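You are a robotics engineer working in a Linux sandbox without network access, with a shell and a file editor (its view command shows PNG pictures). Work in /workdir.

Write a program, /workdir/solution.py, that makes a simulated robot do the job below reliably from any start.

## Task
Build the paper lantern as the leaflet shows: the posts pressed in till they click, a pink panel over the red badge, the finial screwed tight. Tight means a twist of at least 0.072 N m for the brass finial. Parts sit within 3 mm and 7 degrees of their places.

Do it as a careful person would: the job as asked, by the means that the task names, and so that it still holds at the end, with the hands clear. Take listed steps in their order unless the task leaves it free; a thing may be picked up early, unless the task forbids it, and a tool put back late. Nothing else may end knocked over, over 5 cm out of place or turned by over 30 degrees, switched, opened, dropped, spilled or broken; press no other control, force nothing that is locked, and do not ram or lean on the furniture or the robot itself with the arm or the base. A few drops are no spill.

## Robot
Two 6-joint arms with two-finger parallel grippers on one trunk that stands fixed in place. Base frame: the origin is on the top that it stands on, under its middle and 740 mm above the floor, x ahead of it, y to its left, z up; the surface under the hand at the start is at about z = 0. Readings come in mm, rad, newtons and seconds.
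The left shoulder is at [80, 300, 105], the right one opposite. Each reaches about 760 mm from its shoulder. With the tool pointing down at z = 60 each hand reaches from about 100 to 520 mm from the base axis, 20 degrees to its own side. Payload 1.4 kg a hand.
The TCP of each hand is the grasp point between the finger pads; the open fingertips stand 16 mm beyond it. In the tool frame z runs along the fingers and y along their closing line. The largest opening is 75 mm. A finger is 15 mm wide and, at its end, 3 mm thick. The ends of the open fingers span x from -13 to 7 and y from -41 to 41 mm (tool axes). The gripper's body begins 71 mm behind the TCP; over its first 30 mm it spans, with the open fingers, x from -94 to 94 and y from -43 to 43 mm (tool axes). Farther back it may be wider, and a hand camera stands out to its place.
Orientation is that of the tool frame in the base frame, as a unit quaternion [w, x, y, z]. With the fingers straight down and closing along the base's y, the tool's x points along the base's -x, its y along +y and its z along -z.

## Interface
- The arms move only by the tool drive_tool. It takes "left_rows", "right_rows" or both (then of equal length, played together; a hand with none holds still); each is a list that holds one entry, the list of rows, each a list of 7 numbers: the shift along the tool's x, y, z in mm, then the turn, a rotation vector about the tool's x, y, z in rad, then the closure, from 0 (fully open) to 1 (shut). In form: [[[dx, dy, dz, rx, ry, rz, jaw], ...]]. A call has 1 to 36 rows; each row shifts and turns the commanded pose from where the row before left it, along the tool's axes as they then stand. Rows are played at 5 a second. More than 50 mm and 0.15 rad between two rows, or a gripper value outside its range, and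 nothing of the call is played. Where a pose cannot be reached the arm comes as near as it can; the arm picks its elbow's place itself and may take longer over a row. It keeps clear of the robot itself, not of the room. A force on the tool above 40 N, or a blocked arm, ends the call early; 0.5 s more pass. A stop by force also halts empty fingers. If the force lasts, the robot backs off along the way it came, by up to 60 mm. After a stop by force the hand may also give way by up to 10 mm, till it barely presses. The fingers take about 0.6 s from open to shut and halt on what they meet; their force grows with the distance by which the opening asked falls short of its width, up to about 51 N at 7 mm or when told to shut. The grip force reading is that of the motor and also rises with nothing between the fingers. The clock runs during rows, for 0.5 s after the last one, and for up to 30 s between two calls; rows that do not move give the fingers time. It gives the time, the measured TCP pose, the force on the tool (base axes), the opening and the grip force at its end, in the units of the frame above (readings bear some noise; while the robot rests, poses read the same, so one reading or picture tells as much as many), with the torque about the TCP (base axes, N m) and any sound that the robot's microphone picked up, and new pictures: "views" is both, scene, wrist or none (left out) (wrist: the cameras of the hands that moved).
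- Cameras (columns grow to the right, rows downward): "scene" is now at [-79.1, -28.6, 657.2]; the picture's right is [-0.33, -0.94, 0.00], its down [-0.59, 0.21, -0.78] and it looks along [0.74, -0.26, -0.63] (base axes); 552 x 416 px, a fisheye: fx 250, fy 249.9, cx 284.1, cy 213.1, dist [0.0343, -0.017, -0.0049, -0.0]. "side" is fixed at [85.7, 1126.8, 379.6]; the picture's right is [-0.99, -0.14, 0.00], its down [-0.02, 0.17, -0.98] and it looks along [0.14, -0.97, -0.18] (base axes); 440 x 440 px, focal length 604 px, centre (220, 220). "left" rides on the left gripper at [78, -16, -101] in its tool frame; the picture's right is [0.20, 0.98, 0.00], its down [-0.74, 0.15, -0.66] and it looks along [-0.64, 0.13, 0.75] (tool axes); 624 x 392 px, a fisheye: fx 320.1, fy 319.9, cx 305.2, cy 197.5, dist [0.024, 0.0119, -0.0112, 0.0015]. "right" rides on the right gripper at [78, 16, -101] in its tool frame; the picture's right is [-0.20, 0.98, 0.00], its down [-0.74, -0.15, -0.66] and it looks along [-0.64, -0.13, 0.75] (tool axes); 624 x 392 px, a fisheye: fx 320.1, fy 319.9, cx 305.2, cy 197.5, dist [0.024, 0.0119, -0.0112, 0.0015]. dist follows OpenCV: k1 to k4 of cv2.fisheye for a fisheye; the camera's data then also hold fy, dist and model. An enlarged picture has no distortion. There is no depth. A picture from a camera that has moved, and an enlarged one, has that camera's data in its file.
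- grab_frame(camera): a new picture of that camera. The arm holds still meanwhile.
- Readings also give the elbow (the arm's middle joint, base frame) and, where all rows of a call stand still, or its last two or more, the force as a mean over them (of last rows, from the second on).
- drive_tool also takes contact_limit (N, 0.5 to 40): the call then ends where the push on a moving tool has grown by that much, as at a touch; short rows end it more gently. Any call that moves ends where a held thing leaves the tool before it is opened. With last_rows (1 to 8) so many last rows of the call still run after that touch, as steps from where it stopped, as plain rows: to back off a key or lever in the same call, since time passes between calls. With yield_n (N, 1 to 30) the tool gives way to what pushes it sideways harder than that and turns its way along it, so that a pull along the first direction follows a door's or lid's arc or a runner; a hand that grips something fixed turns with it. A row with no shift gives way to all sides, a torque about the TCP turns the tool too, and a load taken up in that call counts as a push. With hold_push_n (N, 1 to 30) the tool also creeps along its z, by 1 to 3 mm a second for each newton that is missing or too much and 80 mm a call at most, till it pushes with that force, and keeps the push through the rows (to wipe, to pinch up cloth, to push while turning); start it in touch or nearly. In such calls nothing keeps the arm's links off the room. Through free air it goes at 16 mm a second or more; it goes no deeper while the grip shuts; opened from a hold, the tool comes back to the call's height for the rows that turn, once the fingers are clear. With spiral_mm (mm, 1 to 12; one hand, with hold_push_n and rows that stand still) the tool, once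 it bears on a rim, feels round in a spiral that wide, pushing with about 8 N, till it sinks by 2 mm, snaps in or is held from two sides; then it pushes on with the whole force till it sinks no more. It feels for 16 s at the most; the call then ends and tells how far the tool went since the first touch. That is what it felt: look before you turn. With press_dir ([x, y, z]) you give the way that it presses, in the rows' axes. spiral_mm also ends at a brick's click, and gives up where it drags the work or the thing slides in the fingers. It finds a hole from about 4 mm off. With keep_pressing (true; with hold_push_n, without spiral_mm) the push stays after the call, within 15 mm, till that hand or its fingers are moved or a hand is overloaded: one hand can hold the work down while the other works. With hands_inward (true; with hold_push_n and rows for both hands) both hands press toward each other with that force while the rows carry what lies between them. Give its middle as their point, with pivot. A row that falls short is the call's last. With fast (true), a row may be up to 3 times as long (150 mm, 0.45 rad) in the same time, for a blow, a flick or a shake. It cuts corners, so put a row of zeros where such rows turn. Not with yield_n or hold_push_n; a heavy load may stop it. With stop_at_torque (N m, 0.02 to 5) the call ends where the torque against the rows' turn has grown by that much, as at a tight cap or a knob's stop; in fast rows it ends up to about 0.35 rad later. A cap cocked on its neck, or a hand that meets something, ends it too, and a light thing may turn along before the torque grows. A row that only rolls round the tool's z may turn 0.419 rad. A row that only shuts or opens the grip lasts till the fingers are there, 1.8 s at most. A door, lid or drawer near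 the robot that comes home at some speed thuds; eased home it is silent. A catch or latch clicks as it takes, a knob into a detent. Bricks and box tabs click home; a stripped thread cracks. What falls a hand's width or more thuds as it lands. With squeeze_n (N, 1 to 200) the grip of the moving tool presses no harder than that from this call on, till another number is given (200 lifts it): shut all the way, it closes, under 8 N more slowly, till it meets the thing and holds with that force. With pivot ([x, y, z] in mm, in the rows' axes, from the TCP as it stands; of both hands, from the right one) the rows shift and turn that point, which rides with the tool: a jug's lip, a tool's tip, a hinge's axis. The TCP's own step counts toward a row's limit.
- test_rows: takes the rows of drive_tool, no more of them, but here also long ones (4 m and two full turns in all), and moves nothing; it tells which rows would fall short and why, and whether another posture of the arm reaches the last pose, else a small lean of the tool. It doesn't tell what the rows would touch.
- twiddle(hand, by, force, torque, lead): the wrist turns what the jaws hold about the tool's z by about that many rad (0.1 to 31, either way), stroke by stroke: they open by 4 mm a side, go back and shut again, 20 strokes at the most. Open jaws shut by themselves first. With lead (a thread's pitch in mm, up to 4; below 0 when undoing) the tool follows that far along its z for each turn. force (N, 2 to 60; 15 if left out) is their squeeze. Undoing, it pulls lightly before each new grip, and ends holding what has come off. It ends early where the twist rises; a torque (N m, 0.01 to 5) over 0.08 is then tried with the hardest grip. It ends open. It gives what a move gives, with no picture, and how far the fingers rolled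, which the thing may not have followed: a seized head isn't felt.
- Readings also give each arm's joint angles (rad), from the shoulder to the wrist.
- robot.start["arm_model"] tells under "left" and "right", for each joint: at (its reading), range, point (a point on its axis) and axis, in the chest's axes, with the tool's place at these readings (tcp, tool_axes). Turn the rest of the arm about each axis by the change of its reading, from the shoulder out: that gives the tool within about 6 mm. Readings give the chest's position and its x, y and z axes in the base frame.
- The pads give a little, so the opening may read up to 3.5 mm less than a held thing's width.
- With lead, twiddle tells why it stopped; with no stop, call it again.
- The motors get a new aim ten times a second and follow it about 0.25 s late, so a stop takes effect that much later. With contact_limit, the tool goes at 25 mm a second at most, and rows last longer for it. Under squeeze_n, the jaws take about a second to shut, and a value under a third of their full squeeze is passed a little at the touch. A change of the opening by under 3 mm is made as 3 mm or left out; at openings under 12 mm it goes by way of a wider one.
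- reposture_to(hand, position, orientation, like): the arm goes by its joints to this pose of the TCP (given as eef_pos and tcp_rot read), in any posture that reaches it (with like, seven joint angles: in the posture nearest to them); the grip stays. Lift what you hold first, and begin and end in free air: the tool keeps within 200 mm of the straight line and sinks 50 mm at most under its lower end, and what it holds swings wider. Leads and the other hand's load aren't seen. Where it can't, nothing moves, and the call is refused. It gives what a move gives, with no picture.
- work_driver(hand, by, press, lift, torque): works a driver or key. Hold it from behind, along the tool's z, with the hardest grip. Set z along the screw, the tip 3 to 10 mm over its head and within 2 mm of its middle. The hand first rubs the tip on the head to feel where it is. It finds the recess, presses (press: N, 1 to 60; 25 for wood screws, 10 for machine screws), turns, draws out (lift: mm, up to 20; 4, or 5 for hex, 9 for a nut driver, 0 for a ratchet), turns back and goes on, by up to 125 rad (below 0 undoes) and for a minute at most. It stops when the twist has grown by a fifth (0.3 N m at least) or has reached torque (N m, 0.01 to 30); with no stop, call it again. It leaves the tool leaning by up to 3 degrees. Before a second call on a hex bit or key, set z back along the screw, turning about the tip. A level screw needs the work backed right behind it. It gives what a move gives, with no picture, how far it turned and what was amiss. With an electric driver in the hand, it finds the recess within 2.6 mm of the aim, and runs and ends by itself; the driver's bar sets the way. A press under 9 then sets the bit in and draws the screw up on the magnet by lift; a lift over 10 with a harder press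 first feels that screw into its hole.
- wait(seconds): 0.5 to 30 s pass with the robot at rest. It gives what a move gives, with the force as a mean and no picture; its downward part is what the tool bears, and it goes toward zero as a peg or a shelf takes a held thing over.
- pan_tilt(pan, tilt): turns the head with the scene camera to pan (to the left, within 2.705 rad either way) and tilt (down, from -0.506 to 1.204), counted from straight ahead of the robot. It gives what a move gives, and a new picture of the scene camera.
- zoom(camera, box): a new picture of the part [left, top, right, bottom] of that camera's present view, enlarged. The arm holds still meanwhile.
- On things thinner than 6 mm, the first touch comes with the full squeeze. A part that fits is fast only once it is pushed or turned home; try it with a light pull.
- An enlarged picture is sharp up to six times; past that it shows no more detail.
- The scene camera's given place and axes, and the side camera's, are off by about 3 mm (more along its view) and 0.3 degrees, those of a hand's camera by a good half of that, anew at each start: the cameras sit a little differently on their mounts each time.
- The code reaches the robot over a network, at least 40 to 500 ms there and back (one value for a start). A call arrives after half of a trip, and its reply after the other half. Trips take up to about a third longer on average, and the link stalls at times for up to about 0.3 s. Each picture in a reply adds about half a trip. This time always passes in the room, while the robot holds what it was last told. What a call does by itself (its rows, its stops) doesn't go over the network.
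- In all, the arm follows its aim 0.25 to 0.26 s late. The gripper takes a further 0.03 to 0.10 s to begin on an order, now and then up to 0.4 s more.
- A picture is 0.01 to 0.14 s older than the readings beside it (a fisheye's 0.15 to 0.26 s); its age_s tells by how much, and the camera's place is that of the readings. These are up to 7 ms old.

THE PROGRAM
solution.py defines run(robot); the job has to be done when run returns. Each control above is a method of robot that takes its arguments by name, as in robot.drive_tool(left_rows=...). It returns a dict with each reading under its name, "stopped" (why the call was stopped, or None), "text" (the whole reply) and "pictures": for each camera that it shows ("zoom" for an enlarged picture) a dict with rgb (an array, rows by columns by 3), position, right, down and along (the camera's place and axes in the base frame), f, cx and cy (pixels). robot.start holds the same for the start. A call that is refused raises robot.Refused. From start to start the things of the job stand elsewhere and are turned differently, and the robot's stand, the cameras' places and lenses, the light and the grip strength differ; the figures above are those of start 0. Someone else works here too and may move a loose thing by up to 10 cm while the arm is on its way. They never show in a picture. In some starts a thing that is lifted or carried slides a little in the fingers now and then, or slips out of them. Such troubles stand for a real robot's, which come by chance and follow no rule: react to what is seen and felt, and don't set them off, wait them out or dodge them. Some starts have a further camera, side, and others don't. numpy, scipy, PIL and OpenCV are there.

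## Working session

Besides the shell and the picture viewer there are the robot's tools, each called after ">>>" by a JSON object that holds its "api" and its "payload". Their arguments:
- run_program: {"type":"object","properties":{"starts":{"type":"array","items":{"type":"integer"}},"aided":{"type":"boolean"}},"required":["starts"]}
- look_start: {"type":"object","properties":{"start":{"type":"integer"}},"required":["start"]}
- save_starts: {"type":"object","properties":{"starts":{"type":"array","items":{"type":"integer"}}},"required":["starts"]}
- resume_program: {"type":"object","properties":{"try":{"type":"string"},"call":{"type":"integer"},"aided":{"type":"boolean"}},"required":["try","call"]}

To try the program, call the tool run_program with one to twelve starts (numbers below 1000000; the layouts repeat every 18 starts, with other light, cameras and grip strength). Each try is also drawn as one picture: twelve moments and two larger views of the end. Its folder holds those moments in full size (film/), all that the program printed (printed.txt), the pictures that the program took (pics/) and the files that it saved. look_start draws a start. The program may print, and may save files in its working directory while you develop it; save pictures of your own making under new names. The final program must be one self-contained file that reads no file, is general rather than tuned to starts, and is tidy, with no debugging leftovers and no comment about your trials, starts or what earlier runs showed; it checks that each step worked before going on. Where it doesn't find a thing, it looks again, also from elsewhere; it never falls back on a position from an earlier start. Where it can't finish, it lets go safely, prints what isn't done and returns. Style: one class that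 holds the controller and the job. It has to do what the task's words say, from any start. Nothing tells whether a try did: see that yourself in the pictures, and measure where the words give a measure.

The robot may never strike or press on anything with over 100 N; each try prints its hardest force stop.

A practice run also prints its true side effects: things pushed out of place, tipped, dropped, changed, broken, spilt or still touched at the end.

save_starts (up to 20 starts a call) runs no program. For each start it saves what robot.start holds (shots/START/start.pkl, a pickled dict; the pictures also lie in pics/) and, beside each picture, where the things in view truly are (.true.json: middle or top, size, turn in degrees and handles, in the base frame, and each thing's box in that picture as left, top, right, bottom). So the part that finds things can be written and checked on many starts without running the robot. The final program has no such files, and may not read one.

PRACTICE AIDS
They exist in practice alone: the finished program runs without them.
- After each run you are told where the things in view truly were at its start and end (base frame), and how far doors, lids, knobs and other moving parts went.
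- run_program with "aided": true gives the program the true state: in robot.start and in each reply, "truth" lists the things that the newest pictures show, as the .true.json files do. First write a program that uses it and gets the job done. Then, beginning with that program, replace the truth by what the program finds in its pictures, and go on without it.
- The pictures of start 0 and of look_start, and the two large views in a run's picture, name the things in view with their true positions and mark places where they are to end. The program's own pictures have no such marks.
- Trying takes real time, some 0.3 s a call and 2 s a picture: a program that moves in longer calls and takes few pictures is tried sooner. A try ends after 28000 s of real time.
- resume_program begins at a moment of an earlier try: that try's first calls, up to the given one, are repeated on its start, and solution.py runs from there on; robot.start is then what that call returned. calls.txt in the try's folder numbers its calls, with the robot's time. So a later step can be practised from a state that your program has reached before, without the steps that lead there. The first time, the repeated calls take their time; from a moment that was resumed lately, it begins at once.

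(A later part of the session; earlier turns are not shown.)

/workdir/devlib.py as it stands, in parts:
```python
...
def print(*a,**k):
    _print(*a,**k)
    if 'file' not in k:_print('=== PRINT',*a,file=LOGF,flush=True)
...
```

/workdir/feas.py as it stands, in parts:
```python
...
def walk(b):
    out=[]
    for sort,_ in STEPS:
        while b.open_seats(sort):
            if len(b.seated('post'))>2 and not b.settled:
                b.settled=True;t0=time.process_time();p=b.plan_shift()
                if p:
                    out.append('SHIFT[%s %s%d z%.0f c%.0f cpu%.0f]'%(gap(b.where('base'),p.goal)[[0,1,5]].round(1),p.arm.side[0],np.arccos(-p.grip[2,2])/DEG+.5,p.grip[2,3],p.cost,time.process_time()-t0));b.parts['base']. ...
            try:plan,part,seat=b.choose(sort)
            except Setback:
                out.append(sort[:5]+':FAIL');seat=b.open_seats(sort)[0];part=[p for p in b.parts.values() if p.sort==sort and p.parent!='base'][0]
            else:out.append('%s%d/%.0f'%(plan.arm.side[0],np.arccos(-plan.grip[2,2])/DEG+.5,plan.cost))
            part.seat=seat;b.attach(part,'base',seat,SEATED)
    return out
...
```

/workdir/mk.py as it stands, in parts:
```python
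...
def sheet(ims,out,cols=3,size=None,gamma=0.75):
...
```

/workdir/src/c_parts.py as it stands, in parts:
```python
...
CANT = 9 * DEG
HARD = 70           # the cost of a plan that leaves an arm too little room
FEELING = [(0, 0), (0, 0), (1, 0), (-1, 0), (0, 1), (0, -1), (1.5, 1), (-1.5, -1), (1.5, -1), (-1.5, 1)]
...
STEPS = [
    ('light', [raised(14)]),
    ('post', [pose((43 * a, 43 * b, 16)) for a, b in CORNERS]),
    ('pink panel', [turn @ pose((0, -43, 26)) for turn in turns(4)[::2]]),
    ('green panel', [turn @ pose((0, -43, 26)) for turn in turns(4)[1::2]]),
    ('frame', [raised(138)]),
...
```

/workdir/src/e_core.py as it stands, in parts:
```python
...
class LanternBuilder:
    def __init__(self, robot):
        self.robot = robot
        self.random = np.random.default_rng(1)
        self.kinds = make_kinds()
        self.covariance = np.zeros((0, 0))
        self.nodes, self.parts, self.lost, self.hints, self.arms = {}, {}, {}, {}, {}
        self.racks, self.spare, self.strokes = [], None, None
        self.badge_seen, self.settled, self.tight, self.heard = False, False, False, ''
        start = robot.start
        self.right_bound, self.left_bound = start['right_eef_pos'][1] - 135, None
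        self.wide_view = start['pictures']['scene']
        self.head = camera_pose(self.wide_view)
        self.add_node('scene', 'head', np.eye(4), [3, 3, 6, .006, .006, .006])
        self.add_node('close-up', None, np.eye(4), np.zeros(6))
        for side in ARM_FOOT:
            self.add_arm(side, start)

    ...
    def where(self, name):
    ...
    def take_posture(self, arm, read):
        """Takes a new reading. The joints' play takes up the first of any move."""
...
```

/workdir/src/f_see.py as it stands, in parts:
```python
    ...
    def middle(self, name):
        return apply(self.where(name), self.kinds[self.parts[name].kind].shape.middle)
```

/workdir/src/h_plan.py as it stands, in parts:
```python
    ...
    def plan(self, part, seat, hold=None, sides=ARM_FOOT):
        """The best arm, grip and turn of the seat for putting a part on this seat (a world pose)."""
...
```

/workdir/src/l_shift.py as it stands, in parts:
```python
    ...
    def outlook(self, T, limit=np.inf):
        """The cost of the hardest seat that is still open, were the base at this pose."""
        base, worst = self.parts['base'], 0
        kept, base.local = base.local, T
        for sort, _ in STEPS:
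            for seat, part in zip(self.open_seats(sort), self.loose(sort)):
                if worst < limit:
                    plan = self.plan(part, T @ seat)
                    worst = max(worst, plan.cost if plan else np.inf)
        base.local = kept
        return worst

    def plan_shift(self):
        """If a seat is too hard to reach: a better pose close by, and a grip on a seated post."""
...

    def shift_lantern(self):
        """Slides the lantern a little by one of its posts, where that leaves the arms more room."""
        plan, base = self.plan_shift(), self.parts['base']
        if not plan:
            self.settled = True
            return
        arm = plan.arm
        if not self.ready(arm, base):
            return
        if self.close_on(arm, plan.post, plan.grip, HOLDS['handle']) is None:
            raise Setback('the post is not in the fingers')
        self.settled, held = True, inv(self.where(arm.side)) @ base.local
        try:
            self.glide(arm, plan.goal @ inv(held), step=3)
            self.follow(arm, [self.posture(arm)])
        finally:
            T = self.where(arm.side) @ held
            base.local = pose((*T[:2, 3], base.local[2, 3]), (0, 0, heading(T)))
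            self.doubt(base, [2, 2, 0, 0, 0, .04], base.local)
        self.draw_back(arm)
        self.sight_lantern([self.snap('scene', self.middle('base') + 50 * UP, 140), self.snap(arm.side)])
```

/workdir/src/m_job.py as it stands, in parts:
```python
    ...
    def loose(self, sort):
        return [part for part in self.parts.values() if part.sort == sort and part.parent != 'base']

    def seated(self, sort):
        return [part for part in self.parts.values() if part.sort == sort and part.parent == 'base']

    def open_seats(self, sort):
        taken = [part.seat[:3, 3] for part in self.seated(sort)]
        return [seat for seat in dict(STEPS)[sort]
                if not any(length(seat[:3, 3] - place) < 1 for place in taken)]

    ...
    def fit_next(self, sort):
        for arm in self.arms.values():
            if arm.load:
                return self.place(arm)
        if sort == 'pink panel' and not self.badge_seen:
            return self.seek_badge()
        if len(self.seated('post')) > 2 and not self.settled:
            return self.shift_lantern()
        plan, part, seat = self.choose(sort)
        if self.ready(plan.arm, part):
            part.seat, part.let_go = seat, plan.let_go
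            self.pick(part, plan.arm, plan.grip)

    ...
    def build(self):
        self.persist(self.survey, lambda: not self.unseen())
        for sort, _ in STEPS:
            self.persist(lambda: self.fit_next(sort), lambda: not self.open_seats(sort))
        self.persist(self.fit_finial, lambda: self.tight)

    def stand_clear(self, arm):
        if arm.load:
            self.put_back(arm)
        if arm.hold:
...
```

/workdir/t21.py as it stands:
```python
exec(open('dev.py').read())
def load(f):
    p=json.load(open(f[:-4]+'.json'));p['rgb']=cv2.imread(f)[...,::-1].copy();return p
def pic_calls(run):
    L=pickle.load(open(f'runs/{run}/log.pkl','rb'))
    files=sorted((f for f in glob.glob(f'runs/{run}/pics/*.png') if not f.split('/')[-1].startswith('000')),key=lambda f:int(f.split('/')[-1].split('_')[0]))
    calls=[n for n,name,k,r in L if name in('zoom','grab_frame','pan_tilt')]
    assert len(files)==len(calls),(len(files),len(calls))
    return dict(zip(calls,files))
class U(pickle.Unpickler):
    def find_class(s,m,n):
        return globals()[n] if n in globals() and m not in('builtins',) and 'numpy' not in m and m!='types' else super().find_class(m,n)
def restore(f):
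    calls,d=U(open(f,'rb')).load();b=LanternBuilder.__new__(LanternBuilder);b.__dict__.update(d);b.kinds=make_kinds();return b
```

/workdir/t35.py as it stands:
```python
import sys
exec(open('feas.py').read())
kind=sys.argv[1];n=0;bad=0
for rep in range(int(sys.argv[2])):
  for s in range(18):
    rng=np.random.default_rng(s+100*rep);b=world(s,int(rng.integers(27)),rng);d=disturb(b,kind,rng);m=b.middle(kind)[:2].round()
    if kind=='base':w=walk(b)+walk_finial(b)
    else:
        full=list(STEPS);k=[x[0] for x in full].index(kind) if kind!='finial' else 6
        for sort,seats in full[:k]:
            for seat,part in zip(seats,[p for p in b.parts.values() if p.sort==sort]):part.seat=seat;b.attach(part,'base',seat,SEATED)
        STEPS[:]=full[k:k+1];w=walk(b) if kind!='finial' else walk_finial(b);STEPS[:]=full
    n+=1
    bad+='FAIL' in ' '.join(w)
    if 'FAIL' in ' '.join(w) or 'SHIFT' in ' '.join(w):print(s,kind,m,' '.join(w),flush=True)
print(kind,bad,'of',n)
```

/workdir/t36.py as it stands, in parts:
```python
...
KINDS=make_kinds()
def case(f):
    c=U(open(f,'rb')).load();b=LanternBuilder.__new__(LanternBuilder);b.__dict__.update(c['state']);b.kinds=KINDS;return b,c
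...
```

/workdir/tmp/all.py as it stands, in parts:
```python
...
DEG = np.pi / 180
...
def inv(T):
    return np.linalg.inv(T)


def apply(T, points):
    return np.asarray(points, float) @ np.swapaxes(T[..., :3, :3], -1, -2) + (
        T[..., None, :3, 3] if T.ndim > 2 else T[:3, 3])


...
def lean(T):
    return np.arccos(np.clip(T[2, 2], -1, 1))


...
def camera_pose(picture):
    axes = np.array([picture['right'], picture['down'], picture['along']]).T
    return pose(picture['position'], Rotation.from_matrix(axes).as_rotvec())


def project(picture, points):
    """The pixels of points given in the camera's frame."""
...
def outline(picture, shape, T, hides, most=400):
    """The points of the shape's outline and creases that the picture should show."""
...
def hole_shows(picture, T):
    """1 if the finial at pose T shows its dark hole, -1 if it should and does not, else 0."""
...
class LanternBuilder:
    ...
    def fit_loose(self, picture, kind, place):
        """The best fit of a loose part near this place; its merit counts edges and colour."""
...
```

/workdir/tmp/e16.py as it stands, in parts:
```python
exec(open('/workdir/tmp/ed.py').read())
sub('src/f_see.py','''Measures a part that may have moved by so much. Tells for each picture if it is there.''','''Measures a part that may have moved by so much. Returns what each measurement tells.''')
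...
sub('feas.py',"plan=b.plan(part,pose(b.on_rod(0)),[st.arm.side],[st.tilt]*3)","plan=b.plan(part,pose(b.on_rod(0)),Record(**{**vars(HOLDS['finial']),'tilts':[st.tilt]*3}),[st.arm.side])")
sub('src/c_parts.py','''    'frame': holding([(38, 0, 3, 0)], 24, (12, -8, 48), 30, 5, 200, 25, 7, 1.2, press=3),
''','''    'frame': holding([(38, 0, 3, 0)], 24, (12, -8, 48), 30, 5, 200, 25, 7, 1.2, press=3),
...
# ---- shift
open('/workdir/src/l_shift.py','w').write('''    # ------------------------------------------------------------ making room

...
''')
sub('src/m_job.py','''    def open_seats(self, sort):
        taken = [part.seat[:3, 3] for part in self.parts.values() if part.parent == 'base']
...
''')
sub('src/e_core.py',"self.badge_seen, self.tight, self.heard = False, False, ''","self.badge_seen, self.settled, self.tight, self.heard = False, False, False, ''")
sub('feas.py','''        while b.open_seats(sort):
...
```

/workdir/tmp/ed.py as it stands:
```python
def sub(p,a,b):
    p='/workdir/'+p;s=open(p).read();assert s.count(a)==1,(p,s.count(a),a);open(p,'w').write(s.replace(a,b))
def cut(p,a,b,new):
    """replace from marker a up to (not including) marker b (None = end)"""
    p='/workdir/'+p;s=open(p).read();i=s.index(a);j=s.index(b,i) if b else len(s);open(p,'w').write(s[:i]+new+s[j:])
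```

```bash
cd /workdir && pkill -f t35.py; cat > tmp/e17.py <<'E'
exec(open('/workdir/tmp/ed.py').read())
cut('src/l_shift.py','        for sort, _ in STEPS','        base.local = kept','''        for sort, _ in STEPS:
            if self.loose(sort) and worst < limit:
                plans = [[self.plan(part, T @ seat) for part in self.loose(sort)]
                         for seat in self.open_seats(sort)]
                costs = [[plan.cost if plan else np.inf for plan in row] for row in plans]
                worst = max(worst, min(np.diag(np.roll(costs, k, 1)).max() for k in range(len(costs))))
''')
cut('src/l_shift.py','    def shift_lantern','        if not self.ready','''    def shift_lantern(self, plan):
        """Slides the lantern a little by one of its posts."""
        arm, base = plan.arm, self.parts['base']
''')
sub('src/l_shift.py','self.settled, held','self.shifted, held')
sub('src/e_core.py','self.settled','self.shifted')
sub('src/m_job.py','''        if len(self.seated('post')) > 2 and not self.settled:
            return self.shift_lantern()
''','''        shift = len(self.seated('post')) > 2 and not self.shifted and self.plan_shift()
        if shift:
            return self.shift_lantern(shift)
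''')
sub('src/c_parts.py','HARD = 70 ','HARD = 75 ')
sub('feas.py','''not b.settled:
                b.settled=True;t0''','''not b.shifted:
                t0''')
sub('feas.py',"b.parts['base'].local=p.goal","b.parts['base'].local=p.goal;b.shifted=True")
E
python tmp/e17.py && (timeout 1500 python t35.py base 4 > tmp/base4.txt 2>&1 &) ; (timeout 1500 python t34.py > tmp/t34.txt 2>&1 &); ls cases/loose_* | wc -l; cat mk.py; python - <<'E'
exec(open('/workdir/t36.py').read().split("if __name__")[0])
for f in sorted(glob.glob('cases/loose_*')):
    b,c=case(f)
    if c['name']=='finial':print(f,c['side'],lean(b.where('finial'))/DEG,b.middle('finial'),np.sqrt(np.diag(b.covariance)[b.parts['finial'].states]))
E
```

```text
147
import numpy as np, cv2
def sheet(ims,out,cols=3,size=None,gamma=0.75):
    ims=[(255*(np.asarray(i)/255.)**gamma).astype(np.uint8) for i in ims]
    if size: ims=[cv2.resize(i,None,fx=size/i.shape[1],fy=size/i.shape[1],interpolation=cv2.INTER_AREA) for i in ims]
    w=max(i.shape[1] for i in ims);h=max(i.shape[0] for i in ims);rows=(len(ims)+cols-1)//cols
    M=np.zeros((h*rows,w*cols,3),np.uint8)
    for k,i in enumerate(ims):
        M[(k//cols)*h:(k//cols)*h+i.shape[0],(k%cols)*w:(k%cols)*w+i.shape[1]]=i
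        cv2.putText(M,str(k),((k%cols)*w+3,(k//cols)*h+14),0,.5,(255,255,0),1)
    cv2.imwrite(out,M[...,::-1])
cases/loose_031_start110_373.pkl right 88.73910126711944 [ 385.32 -556.92   16.73] [3.36 2.62 3.99 0.04 0.05 0.08]
cases/loose_031_start110_391.pkl right 0.01183026937843136 [ 431.94 -346.17   23.06] [1.23 1.91 0.15 0.   0.   0.07]
cases/loose_031_start111_325.pkl right 90.62581327482063 [ 418.49 -212.19   16.58] [3.56 3.02 2.54 0.02 0.02 0.08]
cases/loose_031_start111_329.pkl right 90.61698530904165 [ 422.25 -213.78   12.64] [2.1  1.7  2.13 0.02 0.02 0.07]
cases/loose_031_start111_345.pkl left 92.08390230353534 [423.29 -19.12  14.2 ] [3.3  1.53 2.53 0.04 0.05 0.08]
cases/loose_031_start111_348.pkl left 91.92492838125553 [423.32 -17.79  17.39] [1.43 1.56 2.42 0.03 0.04 0.07]
cases/loose_031_start111_377.pkl right 95.83267727911036 [463.39   1.64  15.48] [3.55 3.42 2.1  0.03 0.03 0.08]
cases/loose_031_start111_382.pkl right 96.08381237826434 [463.63   1.88  15.43] [3.5  3.35 2.11 0.03 0.02 0.08]
cases/loose_031_start111_395.pkl right 95.4860979771494 [463.29   1.74  15.61] [3.56 3.42 2.04 0.03 0.03 0.08]
cases/loose_031_start111_399.pkl right 95.82729446999396 [463.24   1.7   15.7 ] [3.5  3.37 2.04 0.03 0.02 0.08]
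cases/loose_031_start111_412.pkl right 95.42633651267927 [463.23   1.67  15.74] [3.56 3.42 1.98 0.03 0.03 0.08]
cases/loose_031_start111_416.pkl right 95.80886253243405 [463.12   1.64  15.82] [3.52 3.4  1.98 0.03 0.02 0.08]
cases/loose_031_start111_429.pkl right 95.68851386776267 [463.41   1.62  15.42] [3.57 3.45 1.89 0.03 0.03 0.08]
cases/loose_031_start111_433.pkl right 95.89832425059147 [463.36   1.71  15.49] [3.42 3.31 1.94 0.03 0.03 0.08]
cases/loose_031_start111_446.pkl right 95.3785912875973 [463.23   1.76  15.78] [3.56 3.42 1.89 0.03 0.03 0.08]
cases/loose_031_start111_466.pkl left 0.009375113091873877 [427.72  -7.11  23.06] [1.27 1.83 0.15 0.   0.   0.07]
cases/loose_031_start115_353.pkl right 88.2390802837916 [ 393.79 -554.85   16.11] [3.37 3.4  3.32 0.04 0.04 0.08]
cases/loose_031_start115_369.pkl right 0.009296792992697525 [ 429.65 -353.8    23.11] [2.12 2.07 0.15 0.   0.   0.08]
cases/loose_031_start119_324.pkl right 89.18623263712897 [ 370.17 -510.33   16.32] [3.58 2.1  4.04 0.03 0.04 0.08]
cases/loose_031_start119_343.pkl right 0.0004499840710769979 [ 430.77 -359.3    23.12] [2.68 2.33 0.15 0.   0.   0.08]
cases/loose_031_start120_466.pkl right 89.56135029480265 [ 333.95 -586.72   15.83] [3.49 3.45 1.99 0.03 0.03 0.08]
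cases/loose_031_start120_485.pkl right 0.010504704459596139 [ 428.45 -350.78   23.01] [1.83 1.6  0.15 0.   0.   0.08]
cases/loose_031_start120_498.pkl right 0.004859146108104026 [ 431.81 -341.42   23.1 ] [0.78 1.41 0.15 0.   0.   0.07]
cases/loose_031_start121_387.pkl right 89.69400196434135 [ 118.57 -522.94   15.64] [3.65 2.61 3.19 0.02 0.03 0.07]
cases/loose_031_start121_391.pkl right 89.75855327441562 [ 120.39 -527.43   12.83] [2.13 2.11 1.54 0.02 0.03 0.07]
cases/loose_031_start121_408.pkl right 0.0049167519682509825 [ 430.92 -407.15   23.19] [2.7  2.37 0.15 0.   0.   0.08]
cases/loose_031_start122_346.pkl right 89.85463167106728 [ 260.32 -628.4    15.64] [3.43 3.75 2.16 0.03 0.03 0.08]
cases/loose_031_start122_365.pkl right 0.005579040385870355 [ 396.84 -467.56   23.14] [2.03 1.9  0.15 0.   0.   0.08]
cases/loose_031_start123_352.pkl right 87.00118177231012 [ 455.95 -502.35   16.57] [3.22 2.59 4.35 0.04 0.05 0.07]
cases/loose_031_start123_361.pkl right 88.6906076465829 [ 458.95 -498.36   16.29] [3.37 1.89 4.01 0.04 0.04 0.07]
cases/loose_031_start123_376.pkl right 0.01971243126246773 [ 361.23 -378.96   23.02] [1.18 1.51 0.15 0.   0.   0.07]
cases/loose_031_start123_379.pkl right 0.007918804609078138 [ 360.96 -378.47   22.94] [1.31 1.46 0.32 0.01 0.01 0.07]
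cases/loose_031_start124_372.pkl right 93.76551401645577 [ 261.75 -569.69   15.57] [3.35 3.1  2.66 0.03 0.03 0.08]
cases/loose_031_start124_380.pkl right 90.14148126435639 [ 261.71 -569.99   15.26] [3.54 3.1  2.19 0.03 0.03 0.08]
cases/loose_031_start124_399.pkl right 0.01899262243987093 [ 430.26 -357.54   23.  ] [1.87 1.96 0.15 0.   0.   0.08]
cases/loose_031_start125_309.pkl right 91.4276683003879 [ 202.93 -422.72   15.52] [3.58 2.37 2.42 0.02 0.03 0.08]
cases/loose_031_start125_316.pkl right 81.0937095318135 [ 201.37 -421.64   17.48] [3.82 2.4  1.85 0.02 0.02 0.08]
cases/loose_031_start125_336.pkl right 0.0020070585983480815 [ 417.07 -371.31   23.1 ] [2.4  2.06 0.15 0.   0.   0.08]
```

```bash
cd /workdir && cat > t38.py <<'E'
exec(open('t36.py').read().split("if __name__")[0])
ims=[]
for f in sorted(glob.glob('cases/loose_*')):
    b,c=case(f)
    if c['name']!='finial' or lean(b.where('finial'))<.5 or f[-7:-4] in('395','399','412','416','429','433'):continue
    arm=b.arms[c['side']];pic=c['pictures'][0];pic['node']=c['side']+' camera'
    b.take_posture(arm,camera_pose(pic)@inv(arm.mount))
    T0=b.where('finial');C=b.where(pic['node']);sh=KINDS['finial'].shape
    fit=b.fit_loose(pic,'finial',b.middle('finial')*[1,1,0])
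    u=project(pic,apply(inv(C)@T0,sh.middle)).astype(int)
    im=cv2.resize((255*(pic['rgb']/255.)**.6).astype(np.uint8),None,fx=2,fy=2,interpolation=cv2.INTER_CUBIC)
    for T,col in((T0,(255,0,0)),(fit and fit.T,(0,255,0))):
        if T is not None:
            l=outline(pic,sh,inv(C)@T,nothing,2000)
            for p in l.pixels[l.firm]:cv2.circle(im,tuple(np.round((p+.5)*2-.5).astype(int)),0,col,-1)
    im=np.pad(im,((200,200),(200,200),(0,0)));ims.append(im[u[1]*2+80:u[1]*2+320,u[0]*2+80:u[0]*2+320])
    print(len(ims)-1,f[15:-4],fit and 'merit %.2f score %.2f share %.2f hole %d d %s ang %.0f lean %.0f'%(fit.merit,fit.score,fit.share,hole_shows(pic,inv(C)@fit.T),apply(fit.T,sh.middle)-b.middle('finial'),np.arccos(fit.T[:3,2]@T0[:3,2])/DEG,lean(fit.T)/DEG))
sheet(ims,'tmp/s.png',6,gamma=1)
E
python t38.py
```

```text
0 _start110_373 merit 0.59 score 0.35 share 0.99 hole 0 d [-5.    3.13 -0.36] ang 15 lean 89
1 _start111_325 merit 0.87 score 0.64 share 0.99 hole 0 d [ 2.6  -2.57 -1.77] ang 3 lean 90
2 _start111_329 merit 0.97 score 0.52 share 1.00 hole 1 d [-0.71 -0.62  2.01] ang 4 lean 90
3 _start111_345 merit 0.99 score 0.53 share 1.00 hole 1 d [  6.02 -19.24   3.17] ang 179 lean 88
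4 _start111_348 merit 1.00 score 0.54 share 0.99 hole 1 d [  4.79 -15.57  -5.52] ang 155 lean 113
5 _start111_377 merit 0.93 score 0.69 share 1.00 hole 0 d [-1.44 11.74 -0.12] ang 6 lean 90
6 _start111_382 merit 0.97 score 0.74 share 0.99 hole 0 d [-1.73 13.13  2.37] ang 5 lean 91
7 _start111_446 merit 0.92 score 0.68 share 1.00 hole 0 d [-1.51 11.24 -0.44] ang 6 lean 90
8 _start115_353 merit 0.95 score 0.72 share 1.00 hole 0 d [ 2.93 -3.29 -1.47] ang 3 lean 91
9 _start119_324 merit 0.79 score 0.56 share 1.01 hole 0 d [-2.31  5.55  0.53] ang 3 lean 88
10 _start120_466 merit 1.03 score 0.79 share 1.00 hole 0 d [ 2.24 -2.33 -2.24] ang 1 lean 90
11 _start121_387 merit 0.97 score 0.73 share 1.00 hole 0 d [ 0.42 -4.68 -0.59] ang 2 lean 91
12 _start121_391 merit 0.95 score 0.72 share 1.00 hole 0 d [ 0.15 -0.74  4.39] ang 3 lean 88
13 _start122_346 merit 0.94 score 0.70 share 1.00 hole 0 d [ 3.09 -5.03 -1.63] ang 3 lean 89
14 _start123_352 merit 0.84 score 0.60 share 1.00 hole 0 d [ 4.55  3.33 -0.21] ang 3 lean 90
15 _start123_361 merit 0.85 score 0.61 share 1.00 hole 0 d [ 1.27 -0.92  0.3 ] ang 2 lean 90
16 _start124_372 merit 0.97 score 0.73 share 1.00 hole 0 d [ 0.46 -2.81 -1.1 ] ang 7 lean 89
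17 _start124_380 merit 0.86 score 0.62 share 1.00 hole 0 d [ 0.49 -2.45 -0.74] ang 2 lean 89
18 _start125_309 merit 0.86 score 0.63 share 1.00 hole 0 d [-1.6  -0.81  0.93] ang 9 lean 89
19 _start125_316 merit 0.83 score 0.59 share 1.00 hole 0 d [ 0.3  -2.5  -0.76] ang 8 lean 89
```

View /workdir/tmp/s.png

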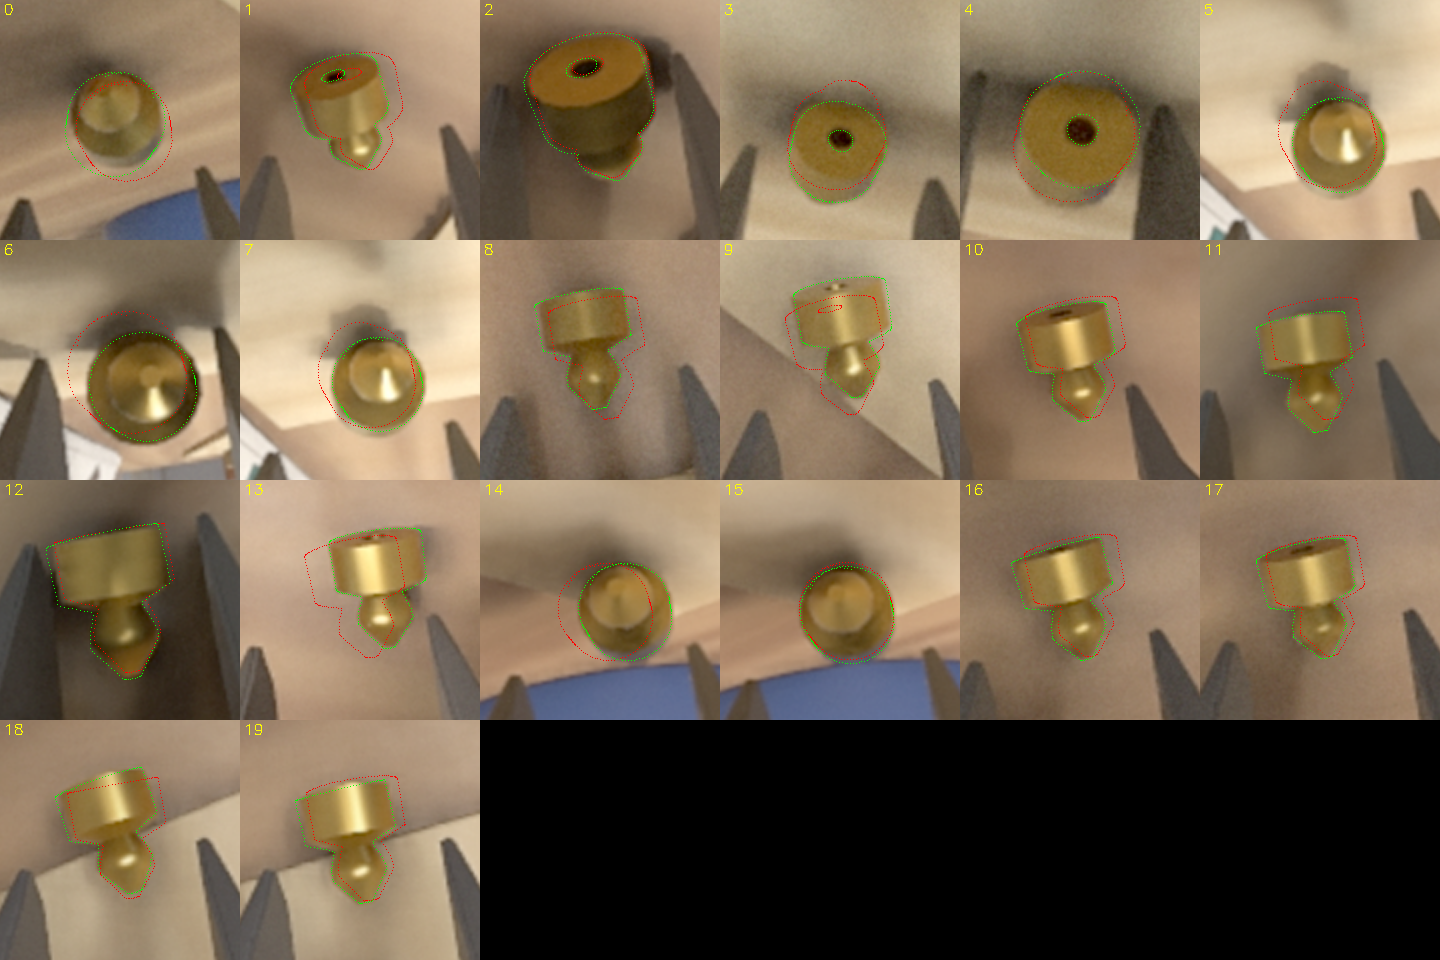

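```bash
cd /workdir && awk '/^#32[0-9] |^#3[3-9][0-9] |^   #3[2-9][0-9] |truth finial|PRINT/' runs/031_start111/log.txt | cut -c1-210 | sed -n 1,75p; grep -E "SHIFT|FAIL|Error|line" tmp/t34.txt; cat tmp/base4.txt
```

```text
   #320 t680 l move 7 at 286.7 212.8 230.8 qerr 3.7 0.1 0.0 -7.3 -1.5 10.1 way [-1 -1 -1  1 -1 -1] trim 7.6 1.4 -25.2 10.5 7.3 5.5 off 2.0 0.8 0.5 F 0.3 1.0 -2.2 w 48.0
   #322 t680 see left camera base True sc 0.77 sh 702 su 0 d -0.4 1.7 0.1 | 0.0 0.0 -0.2 cpu 0.32
   #322 t680 see scene base True sc 0.62 sh 3157 su 0 d -0.1 -0.1 0.0 | -0.0 0.0 0.1 cpu 0.21
   #322 t680 see scene frame None sc 0.67 sh 40 su 0 d 0.0 0.0 0.0 | -0.0 -0.0 -0.0 cpu 0.04
   #322 t680 see left camera frame None sc 0.39 sh 40 su 0 d -0.0 0.0 0.0 | -0.0 -0.0 0.0 cpu 0.06
   #322 t680 see scene roof True sc 0.82 sh 1384 su 1 d 0.1 -0.5 0.0 | 0.1 -0.1 -0.0 cpu 0.18
   #322 t680 see left camera roof True sc 0.77 sh 680 su 1 d -0.0 0.3 -0.0 | 0.1 0.0 0.1 cpu 0.22
#322 t680 placed roof 0.1 -0.3 0.0 | 0.1 -0.1 0.0
#322 t680 checkpoint roof call 322
   #323 t688 l move 7 at 375.8 291.2 255.7 qerr -7.0 -0.2 10.6 -9.6 -5.3 4.3 way [ 1  1 -1 -1  1  1] trim 4.6 0.9 -15.1 6.3 4.4 3.3 off 0.9 -1.1 -2.4 F 0.1 -1.8 -0.6 w 48.0
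   #324 t696 l move 33 at -173.2 715.0 215.1 qerr -3.6 -24.0 28.0 -22.3 2.7 -2.3 way [ 1  1 -1 -1  1  1] trim 2.7 0.5 -9.1 3.8 2.6 2.0 off 2.3 0.3 4.2 F 4.5 -4.9 -5.3 w 48.0
#324 t696 === pick finial right tilt 92 z 9
   #325 t699 r move 13 at 409.0 -217.1 67.0 qerr -0.4 -5.6 0.7 15.1 -2.1 3.9 way [ 1  1 -1  1 -1 -1] trim -0.0 0.4 -0.8 -0.6 0.0 0.6 off -3.6 -0.6 2.3 F -4.0 -1.5 -0.5 w 35.6
   #326 t699 see right camera finial True sc 0.73 sh 267 su 2 d 4.0 -4.0 1.9 | -0.4 0.0 0.4 cpu 0.19
   #327 t701 r move 1 at 419.3 -216.9 62.0 qerr 4.1 -0.4 -6.2 -5.3 4.9 2.3 way [-1  1 -1 -1 -1 -1] trim 0.2 3.2 -1.2 -8.1 1.1 -1.4 off 2.7 1.5 1.3 F -4.4 0.4 -0.3 w 35.6
   #328 t704 r move 6 at 419.8 -217.6 21.4 qerr -0.3 3.3 -8.7 -0.1 2.1 -2.3 way [-1  1  1 -1 -1 -1] trim 0.2 3.2 -1.2 -8.1 1.1 -1.4 off 2.5 0.1 0.7 F -1.9 0.1 1.0 w 35.6
   #329 t704 see right camera finial False sc 0.44 sh 347 su 0 d -0.0 0.0 0.0 | 0.0 -0.0 -0.0 cpu 0.14
   #330 t704 see right camera finial True sc 0.48 sh 346 su 0 d 0.1 -0.4 0.3 | -0.1 0.0 0.1 cpu 0.15
   #331 t706 r move 1 at 418.1 -218.0 20.3 qerr 0.5 1.0 -0.4 -1.1 3.0 0.0 way [-1 -1  1  1 -1 -1] trim 0.3 1.5 3.1 -8.0 0.1 -0.2 off 0.4 -0.2 -0.3 F 3.4 1.3 -0.4 w 35.6
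   #333 t711 r move 6 at 420.3 -217.8 39.7 qerr -1.2 17.9 -4.9 -8.5 -1.0 -1.4 way [-1 -1 -1  1 -1 -1] trim 0.3 1.5 3.1 -8.0 0.1 -0.2 off 2.4 0.2 -5.6 F -0.5 -0.1 -2.8 w 23.2
   #334 t712 r move 4 at 403.0 -193.0 46.4 qerr -5.9 1.9 -8.7 -4.3 1.9 -1.7 way [ 1 -1 -1  1 -1 -1] trim 0.2 0.9 1.9 -4.8 0.0 -0.1 off 4.0 -1.4 0.9 F 1.0 -0.7 -0.8 w 23.2
   #335 t718 r move 22 at 434.2 -26.0 54.8 qerr -1.0 4.6 -12.4 5.9 0.1 -0.8 way [ 1  1 -1  1  1  1] trim 0.1 0.6 1.1 -2.9 0.0 -0.1 off 1.4 0.3 1.1 F -5.1 -4.4 -2.7 w 23.2
   #336 t720 r move 6 at 432.8 -26.3 33.7 qerr 0.7 1.4 -6.7 7.1 1.6 0.8 way [ 1  1  1 -1  1  1] trim 0.1 0.6 1.1 -2.9 0.0 -0.1 off -0.1 0.0 1.0 F -0.6 -0.6 1.3 w 23.2
   #337 t722 r move 4 at 432.6 -26.4 27.8 qerr 0.7 0.0 -4.7 6.4 1.6 0.9 way [ 1  1  1 -1  1  1] trim 0.1 0.6 1.1 -2.9 0.0 -0.1 off -0.3 -0.1 1.1 F 0.8 -1.5 2.4 w 23.2
#337 t722 === LOSE finial
   truth finial [434.0, -34.0, 20.0] 134.0 89 est 434.2 -32.4 20.1 -130.0 89.9
   #339 t726 r move 7 at 434.4 -24.8 68.0 qerr -2.0 8.5 -16.0 5.5 0.1 -2.0 way [ 1  1 -1  1  1  1] trim 0.1 0.6 1.1 -2.9 0.0 -0.1 off 2.1 0.2 0.3 F -5.3 -3.9 -1.8 w 46.2
#340 t726    loose finial right camera f320 427.5 -6.2 0.0 merit 0.78 score 0.55 share 1.01 at 427.1 -33.3 15.4 lean 91
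   #340 t726 see right camera finial True sc 0.55 sh 254 su 0 d 0.7 0.1 -0.4 | 0.1 0.8 -0.1 cpu 0.18
   #341 t733 r move 5 at 453.9 -22.9 108.3 qerr 1.2 17.8 -11.0 7.4 2.5 -4.1 way [-1 -1 -1 -1 -1 -1] trim 0.1 0.3 0.7 -1.7 0.0 -0.1 off 0.2 0.3 -5.5 F -4.4 -1.4 -3.2 w 46.2
   #342 t737 r move 14 at 409.4 -351.9 253.1 qerr 4.1 14.8 -16.2 0.5 3.6 2.3 way [-1 -1  1 -1  1 -1] trim 0.0 0.2 0.4 -1.0 0.0 -0.0 off 4.0 0.4 -0.2 F 2.5 0.3 1.7 w 46.2
#342 t737 === pick finial left tilt 60 z 13
   #344 t751 l move 45 at 446.4 -30.6 280.7 qerr -3.8 18.0 2.0 -5.3 -2.8 5.0 way [-1 -1  1 -1  1  1] trim 1.6 0.3 -5.4 2.3 1.6 1.2 off 2.6 -3.4 -8.5 F 3.9 -1.1 1.5 w 36.0
   #345 t754 l move 10 at 418.4 0.3 51.7 qerr -1.4 0.4 12.6 -13.3 -6.0 2.1 way [ 1  1  1 -1 -1 -1] trim 1.0 0.2 -3.3 1.4 0.9 0.7 off -0.1 0.6 -3.4 F 4.6 -3.3 2.9 w 36.0
   #346 t754 see left camera finial True sc 0.48 sh 236 su 1 d -3.3 -0.3 1.1 | -0.2 -0.1 -0.0 cpu 0.17
   #347 t757 l move 5 at 423.3 -18.8 23.8 qerr -2.0 -2.6 5.7 -2.7 -7.7 0.4 way [-1  1 -1 -1 -1 -1] trim 1.0 0.2 -3.3 1.4 0.9 0.7 off -0.4 0.8 -0.6 F -5.0 4.7 0.2 w 36.0
   #348 t757 see left camera finial False sc 0.43 sh 291 su 0 d -0.0 0.0 0.0 | 0.0 -0.0 0.0 cpu 0.15
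   #349 t757 see left camera finial True sc 0.48 sh 291 su 1 d -0.9 -0.5 0.8 | -0.2 0.0 0.1 cpu 0.16
   #350 t760 l move 1 at 421.7 -20.8 24.2 qerr -4.3 2.0 0.6 0.1 4.6 -2.0 way [ 1  1 -1  1  1 -1] trim 2.0 1.5 -6.1 2.7 4.8 0.5 off -2.2 -1.9 -1.0 F -0.6 -0.2 0.0 w 36.0
   #351 t761 l move 1 at 424.4 -17.6 24.2 qerr 2.2 0.5 3.0 -1.8 -1.4 0.9 way [ 1 -1 -1  1 -1  1] trim 4.1 0.5 -6.4 2.7 2.5 1.5 off 0.5 1.3 -1.1 F -2.5 0.8 -1.1 w 36.0
   #352 t762 l move 1 at 424.3 -18.1 24.5 qerr 1.8 0.7 1.4 -1.2 0.1 -1.1 way [-1 -1 -1  1  1 -1] trim 3.0 0.3 -7.9 3.6 3.2 1.1 off 0.4 0.8 -0.7 F -0.5 0.5 -1.5 w 36.0
   #354 t766 l move 5 at 421.9 -17.3 37.0 qerr -1.2 20.1 13.5 -11.7 0.1 -2.8 way [-1 -1 -1  1  1 -1] trim 3.0 0.3 -7.9 3.6 3.2 1.1 off -2.2 1.1 -12.6 F -0.8 0.4 -2.7 w 22.4
   #355 t769 l move 6 at 460.9 -38.4 97.1 qerr 2.6 29.9 0.1 1.9 -0.7 4.6 way [-1 -1 -1 -1 -1  1] trim 1.8 0.2 -4.8 2.1 1.9 0.6 off 1.1 1.5 -15.0 F -2.8 3.9 -4.2 w 22.4
   #356 t774 l move 19 at 426.7 -7.2 49.1 qerr 0.1 2.4 7.8 -13.6 7.9 3.9 way [-1  1 -1  1 -1  1] trim 1.1 0.1 -2.9 1.3 1.1 0.4 off -0.3 -0.8 -4.0 F -1.1 2.3 1.0 w 22.4
   #357 t776 l move 5 at 428.0 -6.5 39.1 qerr -2.7 -7.0 -4.8 8.4 -20.6 1.2 way [-1  1  1 -1 -1 -1] trim 1.1 0.1 -2.9 1.3 1.1 0.4 off 0.9 -0.1 7.0 F -0.9 -0.3 4.3 w 21.8
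   #358 t777 l move 1 at 428.0 -6.6 38.5 qerr -2.7 -7.1 -2.2 3.7 -20.6 -0.8 way [ 1  1  1 -1  1 -1] trim 2.4 3.6 -0.4 -2.9 11.5 -0.2 off 1.0 -0.2 6.5 F -0.4 -2.7 6.5 w 21.8
   #359 t778 l move 1 at 428.1 -6.7 38.2 qerr -2.7 -6.8 -1.3 1.6 -20.6 -0.8 way [ 1  1  1 -1  1  1] trim 3.8 7.1 0.7 -4.7 21.8 0.2 off 1.1 -0.3 6.1 F -1.7 -0.9 7.4 w 21.8
   #360 t780 l move 1 at 428.1 -6.7 38.3 qerr -2.7 -7.9 0.0 0.6 -20.6 1.9 way [ 1  1  1 -1  1  1] trim 5.1 10.5 1.3 -5.6 32.1 0.5 off 1.1 -0.3 6.3 F -3.2 -1.1 6.9 w 21.8
   #361 t781 l move 1 at 428.0 -6.6 38.1 qerr -2.7 -7.3 0.3 -0.9 -20.6 -4.0 way [ 1  1  1 -1  1 -1] trim 6.4 14.4 1.3 -5.8 40.0 -0.4 off 1.0 -0.2 6.0 F -2.5 1.8 6.9 w 21.8
   #362 t782 l move 1 at 428.1 -6.8 38.1 qerr -2.7 -6.1 -2.6 2.7 -19.6 0.0 way [1 1 1 1 1 1] trim 7.8 18.1 1.2 -5.4 40.0 1.6 off 1.0 -0.4 6.0 F -1.8 -2.0 7.6 w 21.8
   #363 t785 l move 7 at 428.1 -6.8 36.9 qerr -2.4 -14.8 -7.7 15.0 -19.6 5.4 way [ 1  1  1 -1  1  1] trim 7.8 18.1 1.2 -5.4 40.0 1.6 off 1.1 -0.4 10.9 F -4.3 1.3 9.0 w 21.8
   #364 t787 l move 7 at 428.8 -6.8 36.5 qerr -2.3 -16.6 -7.3 13.2 -25.7 5.5 way [ 1  1  1 -1  1 -1] trim 7.8 18.1 1.2 -5.4 40.0 1.6 off 1.8 -0.4 12.5 F -4.3 0.7 9.1 w 21.8
   #365 t790 l move 8 at 429.3 -7.0 36.5 qerr -2.2 -18.2 -10.7 15.8 -28.9 3.3 way [ 1  1  1 -1  1 -1] trim 7.8 18.1 1.2 -5.4 40.0 1.6 off 2.3 -0.6 14.4 F -2.7 -0.5 10.0 w 21.8
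#365 t790 === LOSE finial
   truth finial [429.0, -6.0, 23.0] -175.0 157 est 434.9 -3.8 35.9 29.3 18.3
   #366 drive_tool ['stops so far: 1, the hardest at 40 N', 'stopped in row 1 (left hand): the force on the tool passed its limit at 40 N (the readings are from after the stop); the commanded pose is now the me
=== PRINT the left arm was stopped in row 1 (left hand): the force on the tool passed its limit at 40 N (the readings are from after the stop); the commanded pose is now the measured one
#366 t791 checkpoint lost366 call 366
   #367 drive_tool ['stops so far: 1, the hardest at 40 N']
   #367 t795 l move 14 at 478.0 19.6 137.5 qerr 10.5 17.4 9.3 -8.6 36.3 1.6 way [ 1 -1 -1  1  1 -1] trim 4.7 10.9 0.7 -3.2 24.0 1.0 off 0.8 -1.1 -12.7 F -2.3 2.1 -3.9 w 45.8
   #368 drive_tool ['stops so far: 1, the hardest at 40 N']
   #368 t799 l move 15 at 501.2 90.9 211.7 qerr 10.6 -4.2 44.9 -23.5 26.9 -1.7 way [ 1 -1 -1  1  1 -1] trim 2.8 6.5 0.4 -1.9 14.4 0.6 off 0.0 0.7 -10.3 F 3.9 -1.8 1.8 w 45.8
   #369 pan_tilt ['stops so far: 1, the hardest at 40 N']
   #371 pan_tilt ['stops so far: 1, the hardest at 40 N']
#372 t804    loose finial scene f663 459.0 1.0 0.0 merit 0.91 score 0.67 share 1.00 at 463.3 17.3 15.9 lean 91
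#373 t804    loose finial scene f1554 463.1 2.2 0.0 merit 0.92 score 0.68 share 1.00 at 463.4 16.7 16.8 lean 94
   #373 t804 see scene finial True sc 0.70 sh 274 su 0 d -0.2 -0.0 0.1 | -0.9 1.5 0.1 cpu 0.17
   #374 drive_tool ['stops so far: 1, the hardest at 40 N']
   #375 drive_tool ['stops so far: 1, the hardest at 40 N']
   #375 t820 l move 39 at -175.3 717.3 203.2 qerr -4.3 13.5 6.3 -6.0 -7.1 -1.6 way [ 1 -1 -1  1 -1 -1] trim 1.7 3.9 0.3 -1.2 8.6 0.4 off -0.1 2.3 -7.7 F -3.2 5.1 4.2 w 45.8
#375 t820 === pick finial right tilt 52 z 14
   #376 drive_tool ['stops so far: 1, the hardest at 40 N']
   #376 t826 r move 22 at 453.6 4.9 197.8 qerr -3.7 6.9 -9.5 11.7 -6.4 8.4 way [ 1  1  1 -1 -1 -1] trim 0.0 0.1 0.2 -0.6 0.0 -0.0 off -0.1 -1.0 -0.9 F -8.4 -3.5 -3.9 w 35.8
   #377 drive_tool ['stops so far: 1, the hardest at 40 N']
   #377 t828 r move 7 at 464.1 -20.6 55.7 qerr 6.7 4.8 -24.9 11.8 -4.5 9.0 way [-1  1  1 -1  1  1] trim 0.0 0.1 0.1 -0.4 0.0 -0.0 off 0.7 4.9 5.0 F -0.5 0.3 1.4 w 35.8
```

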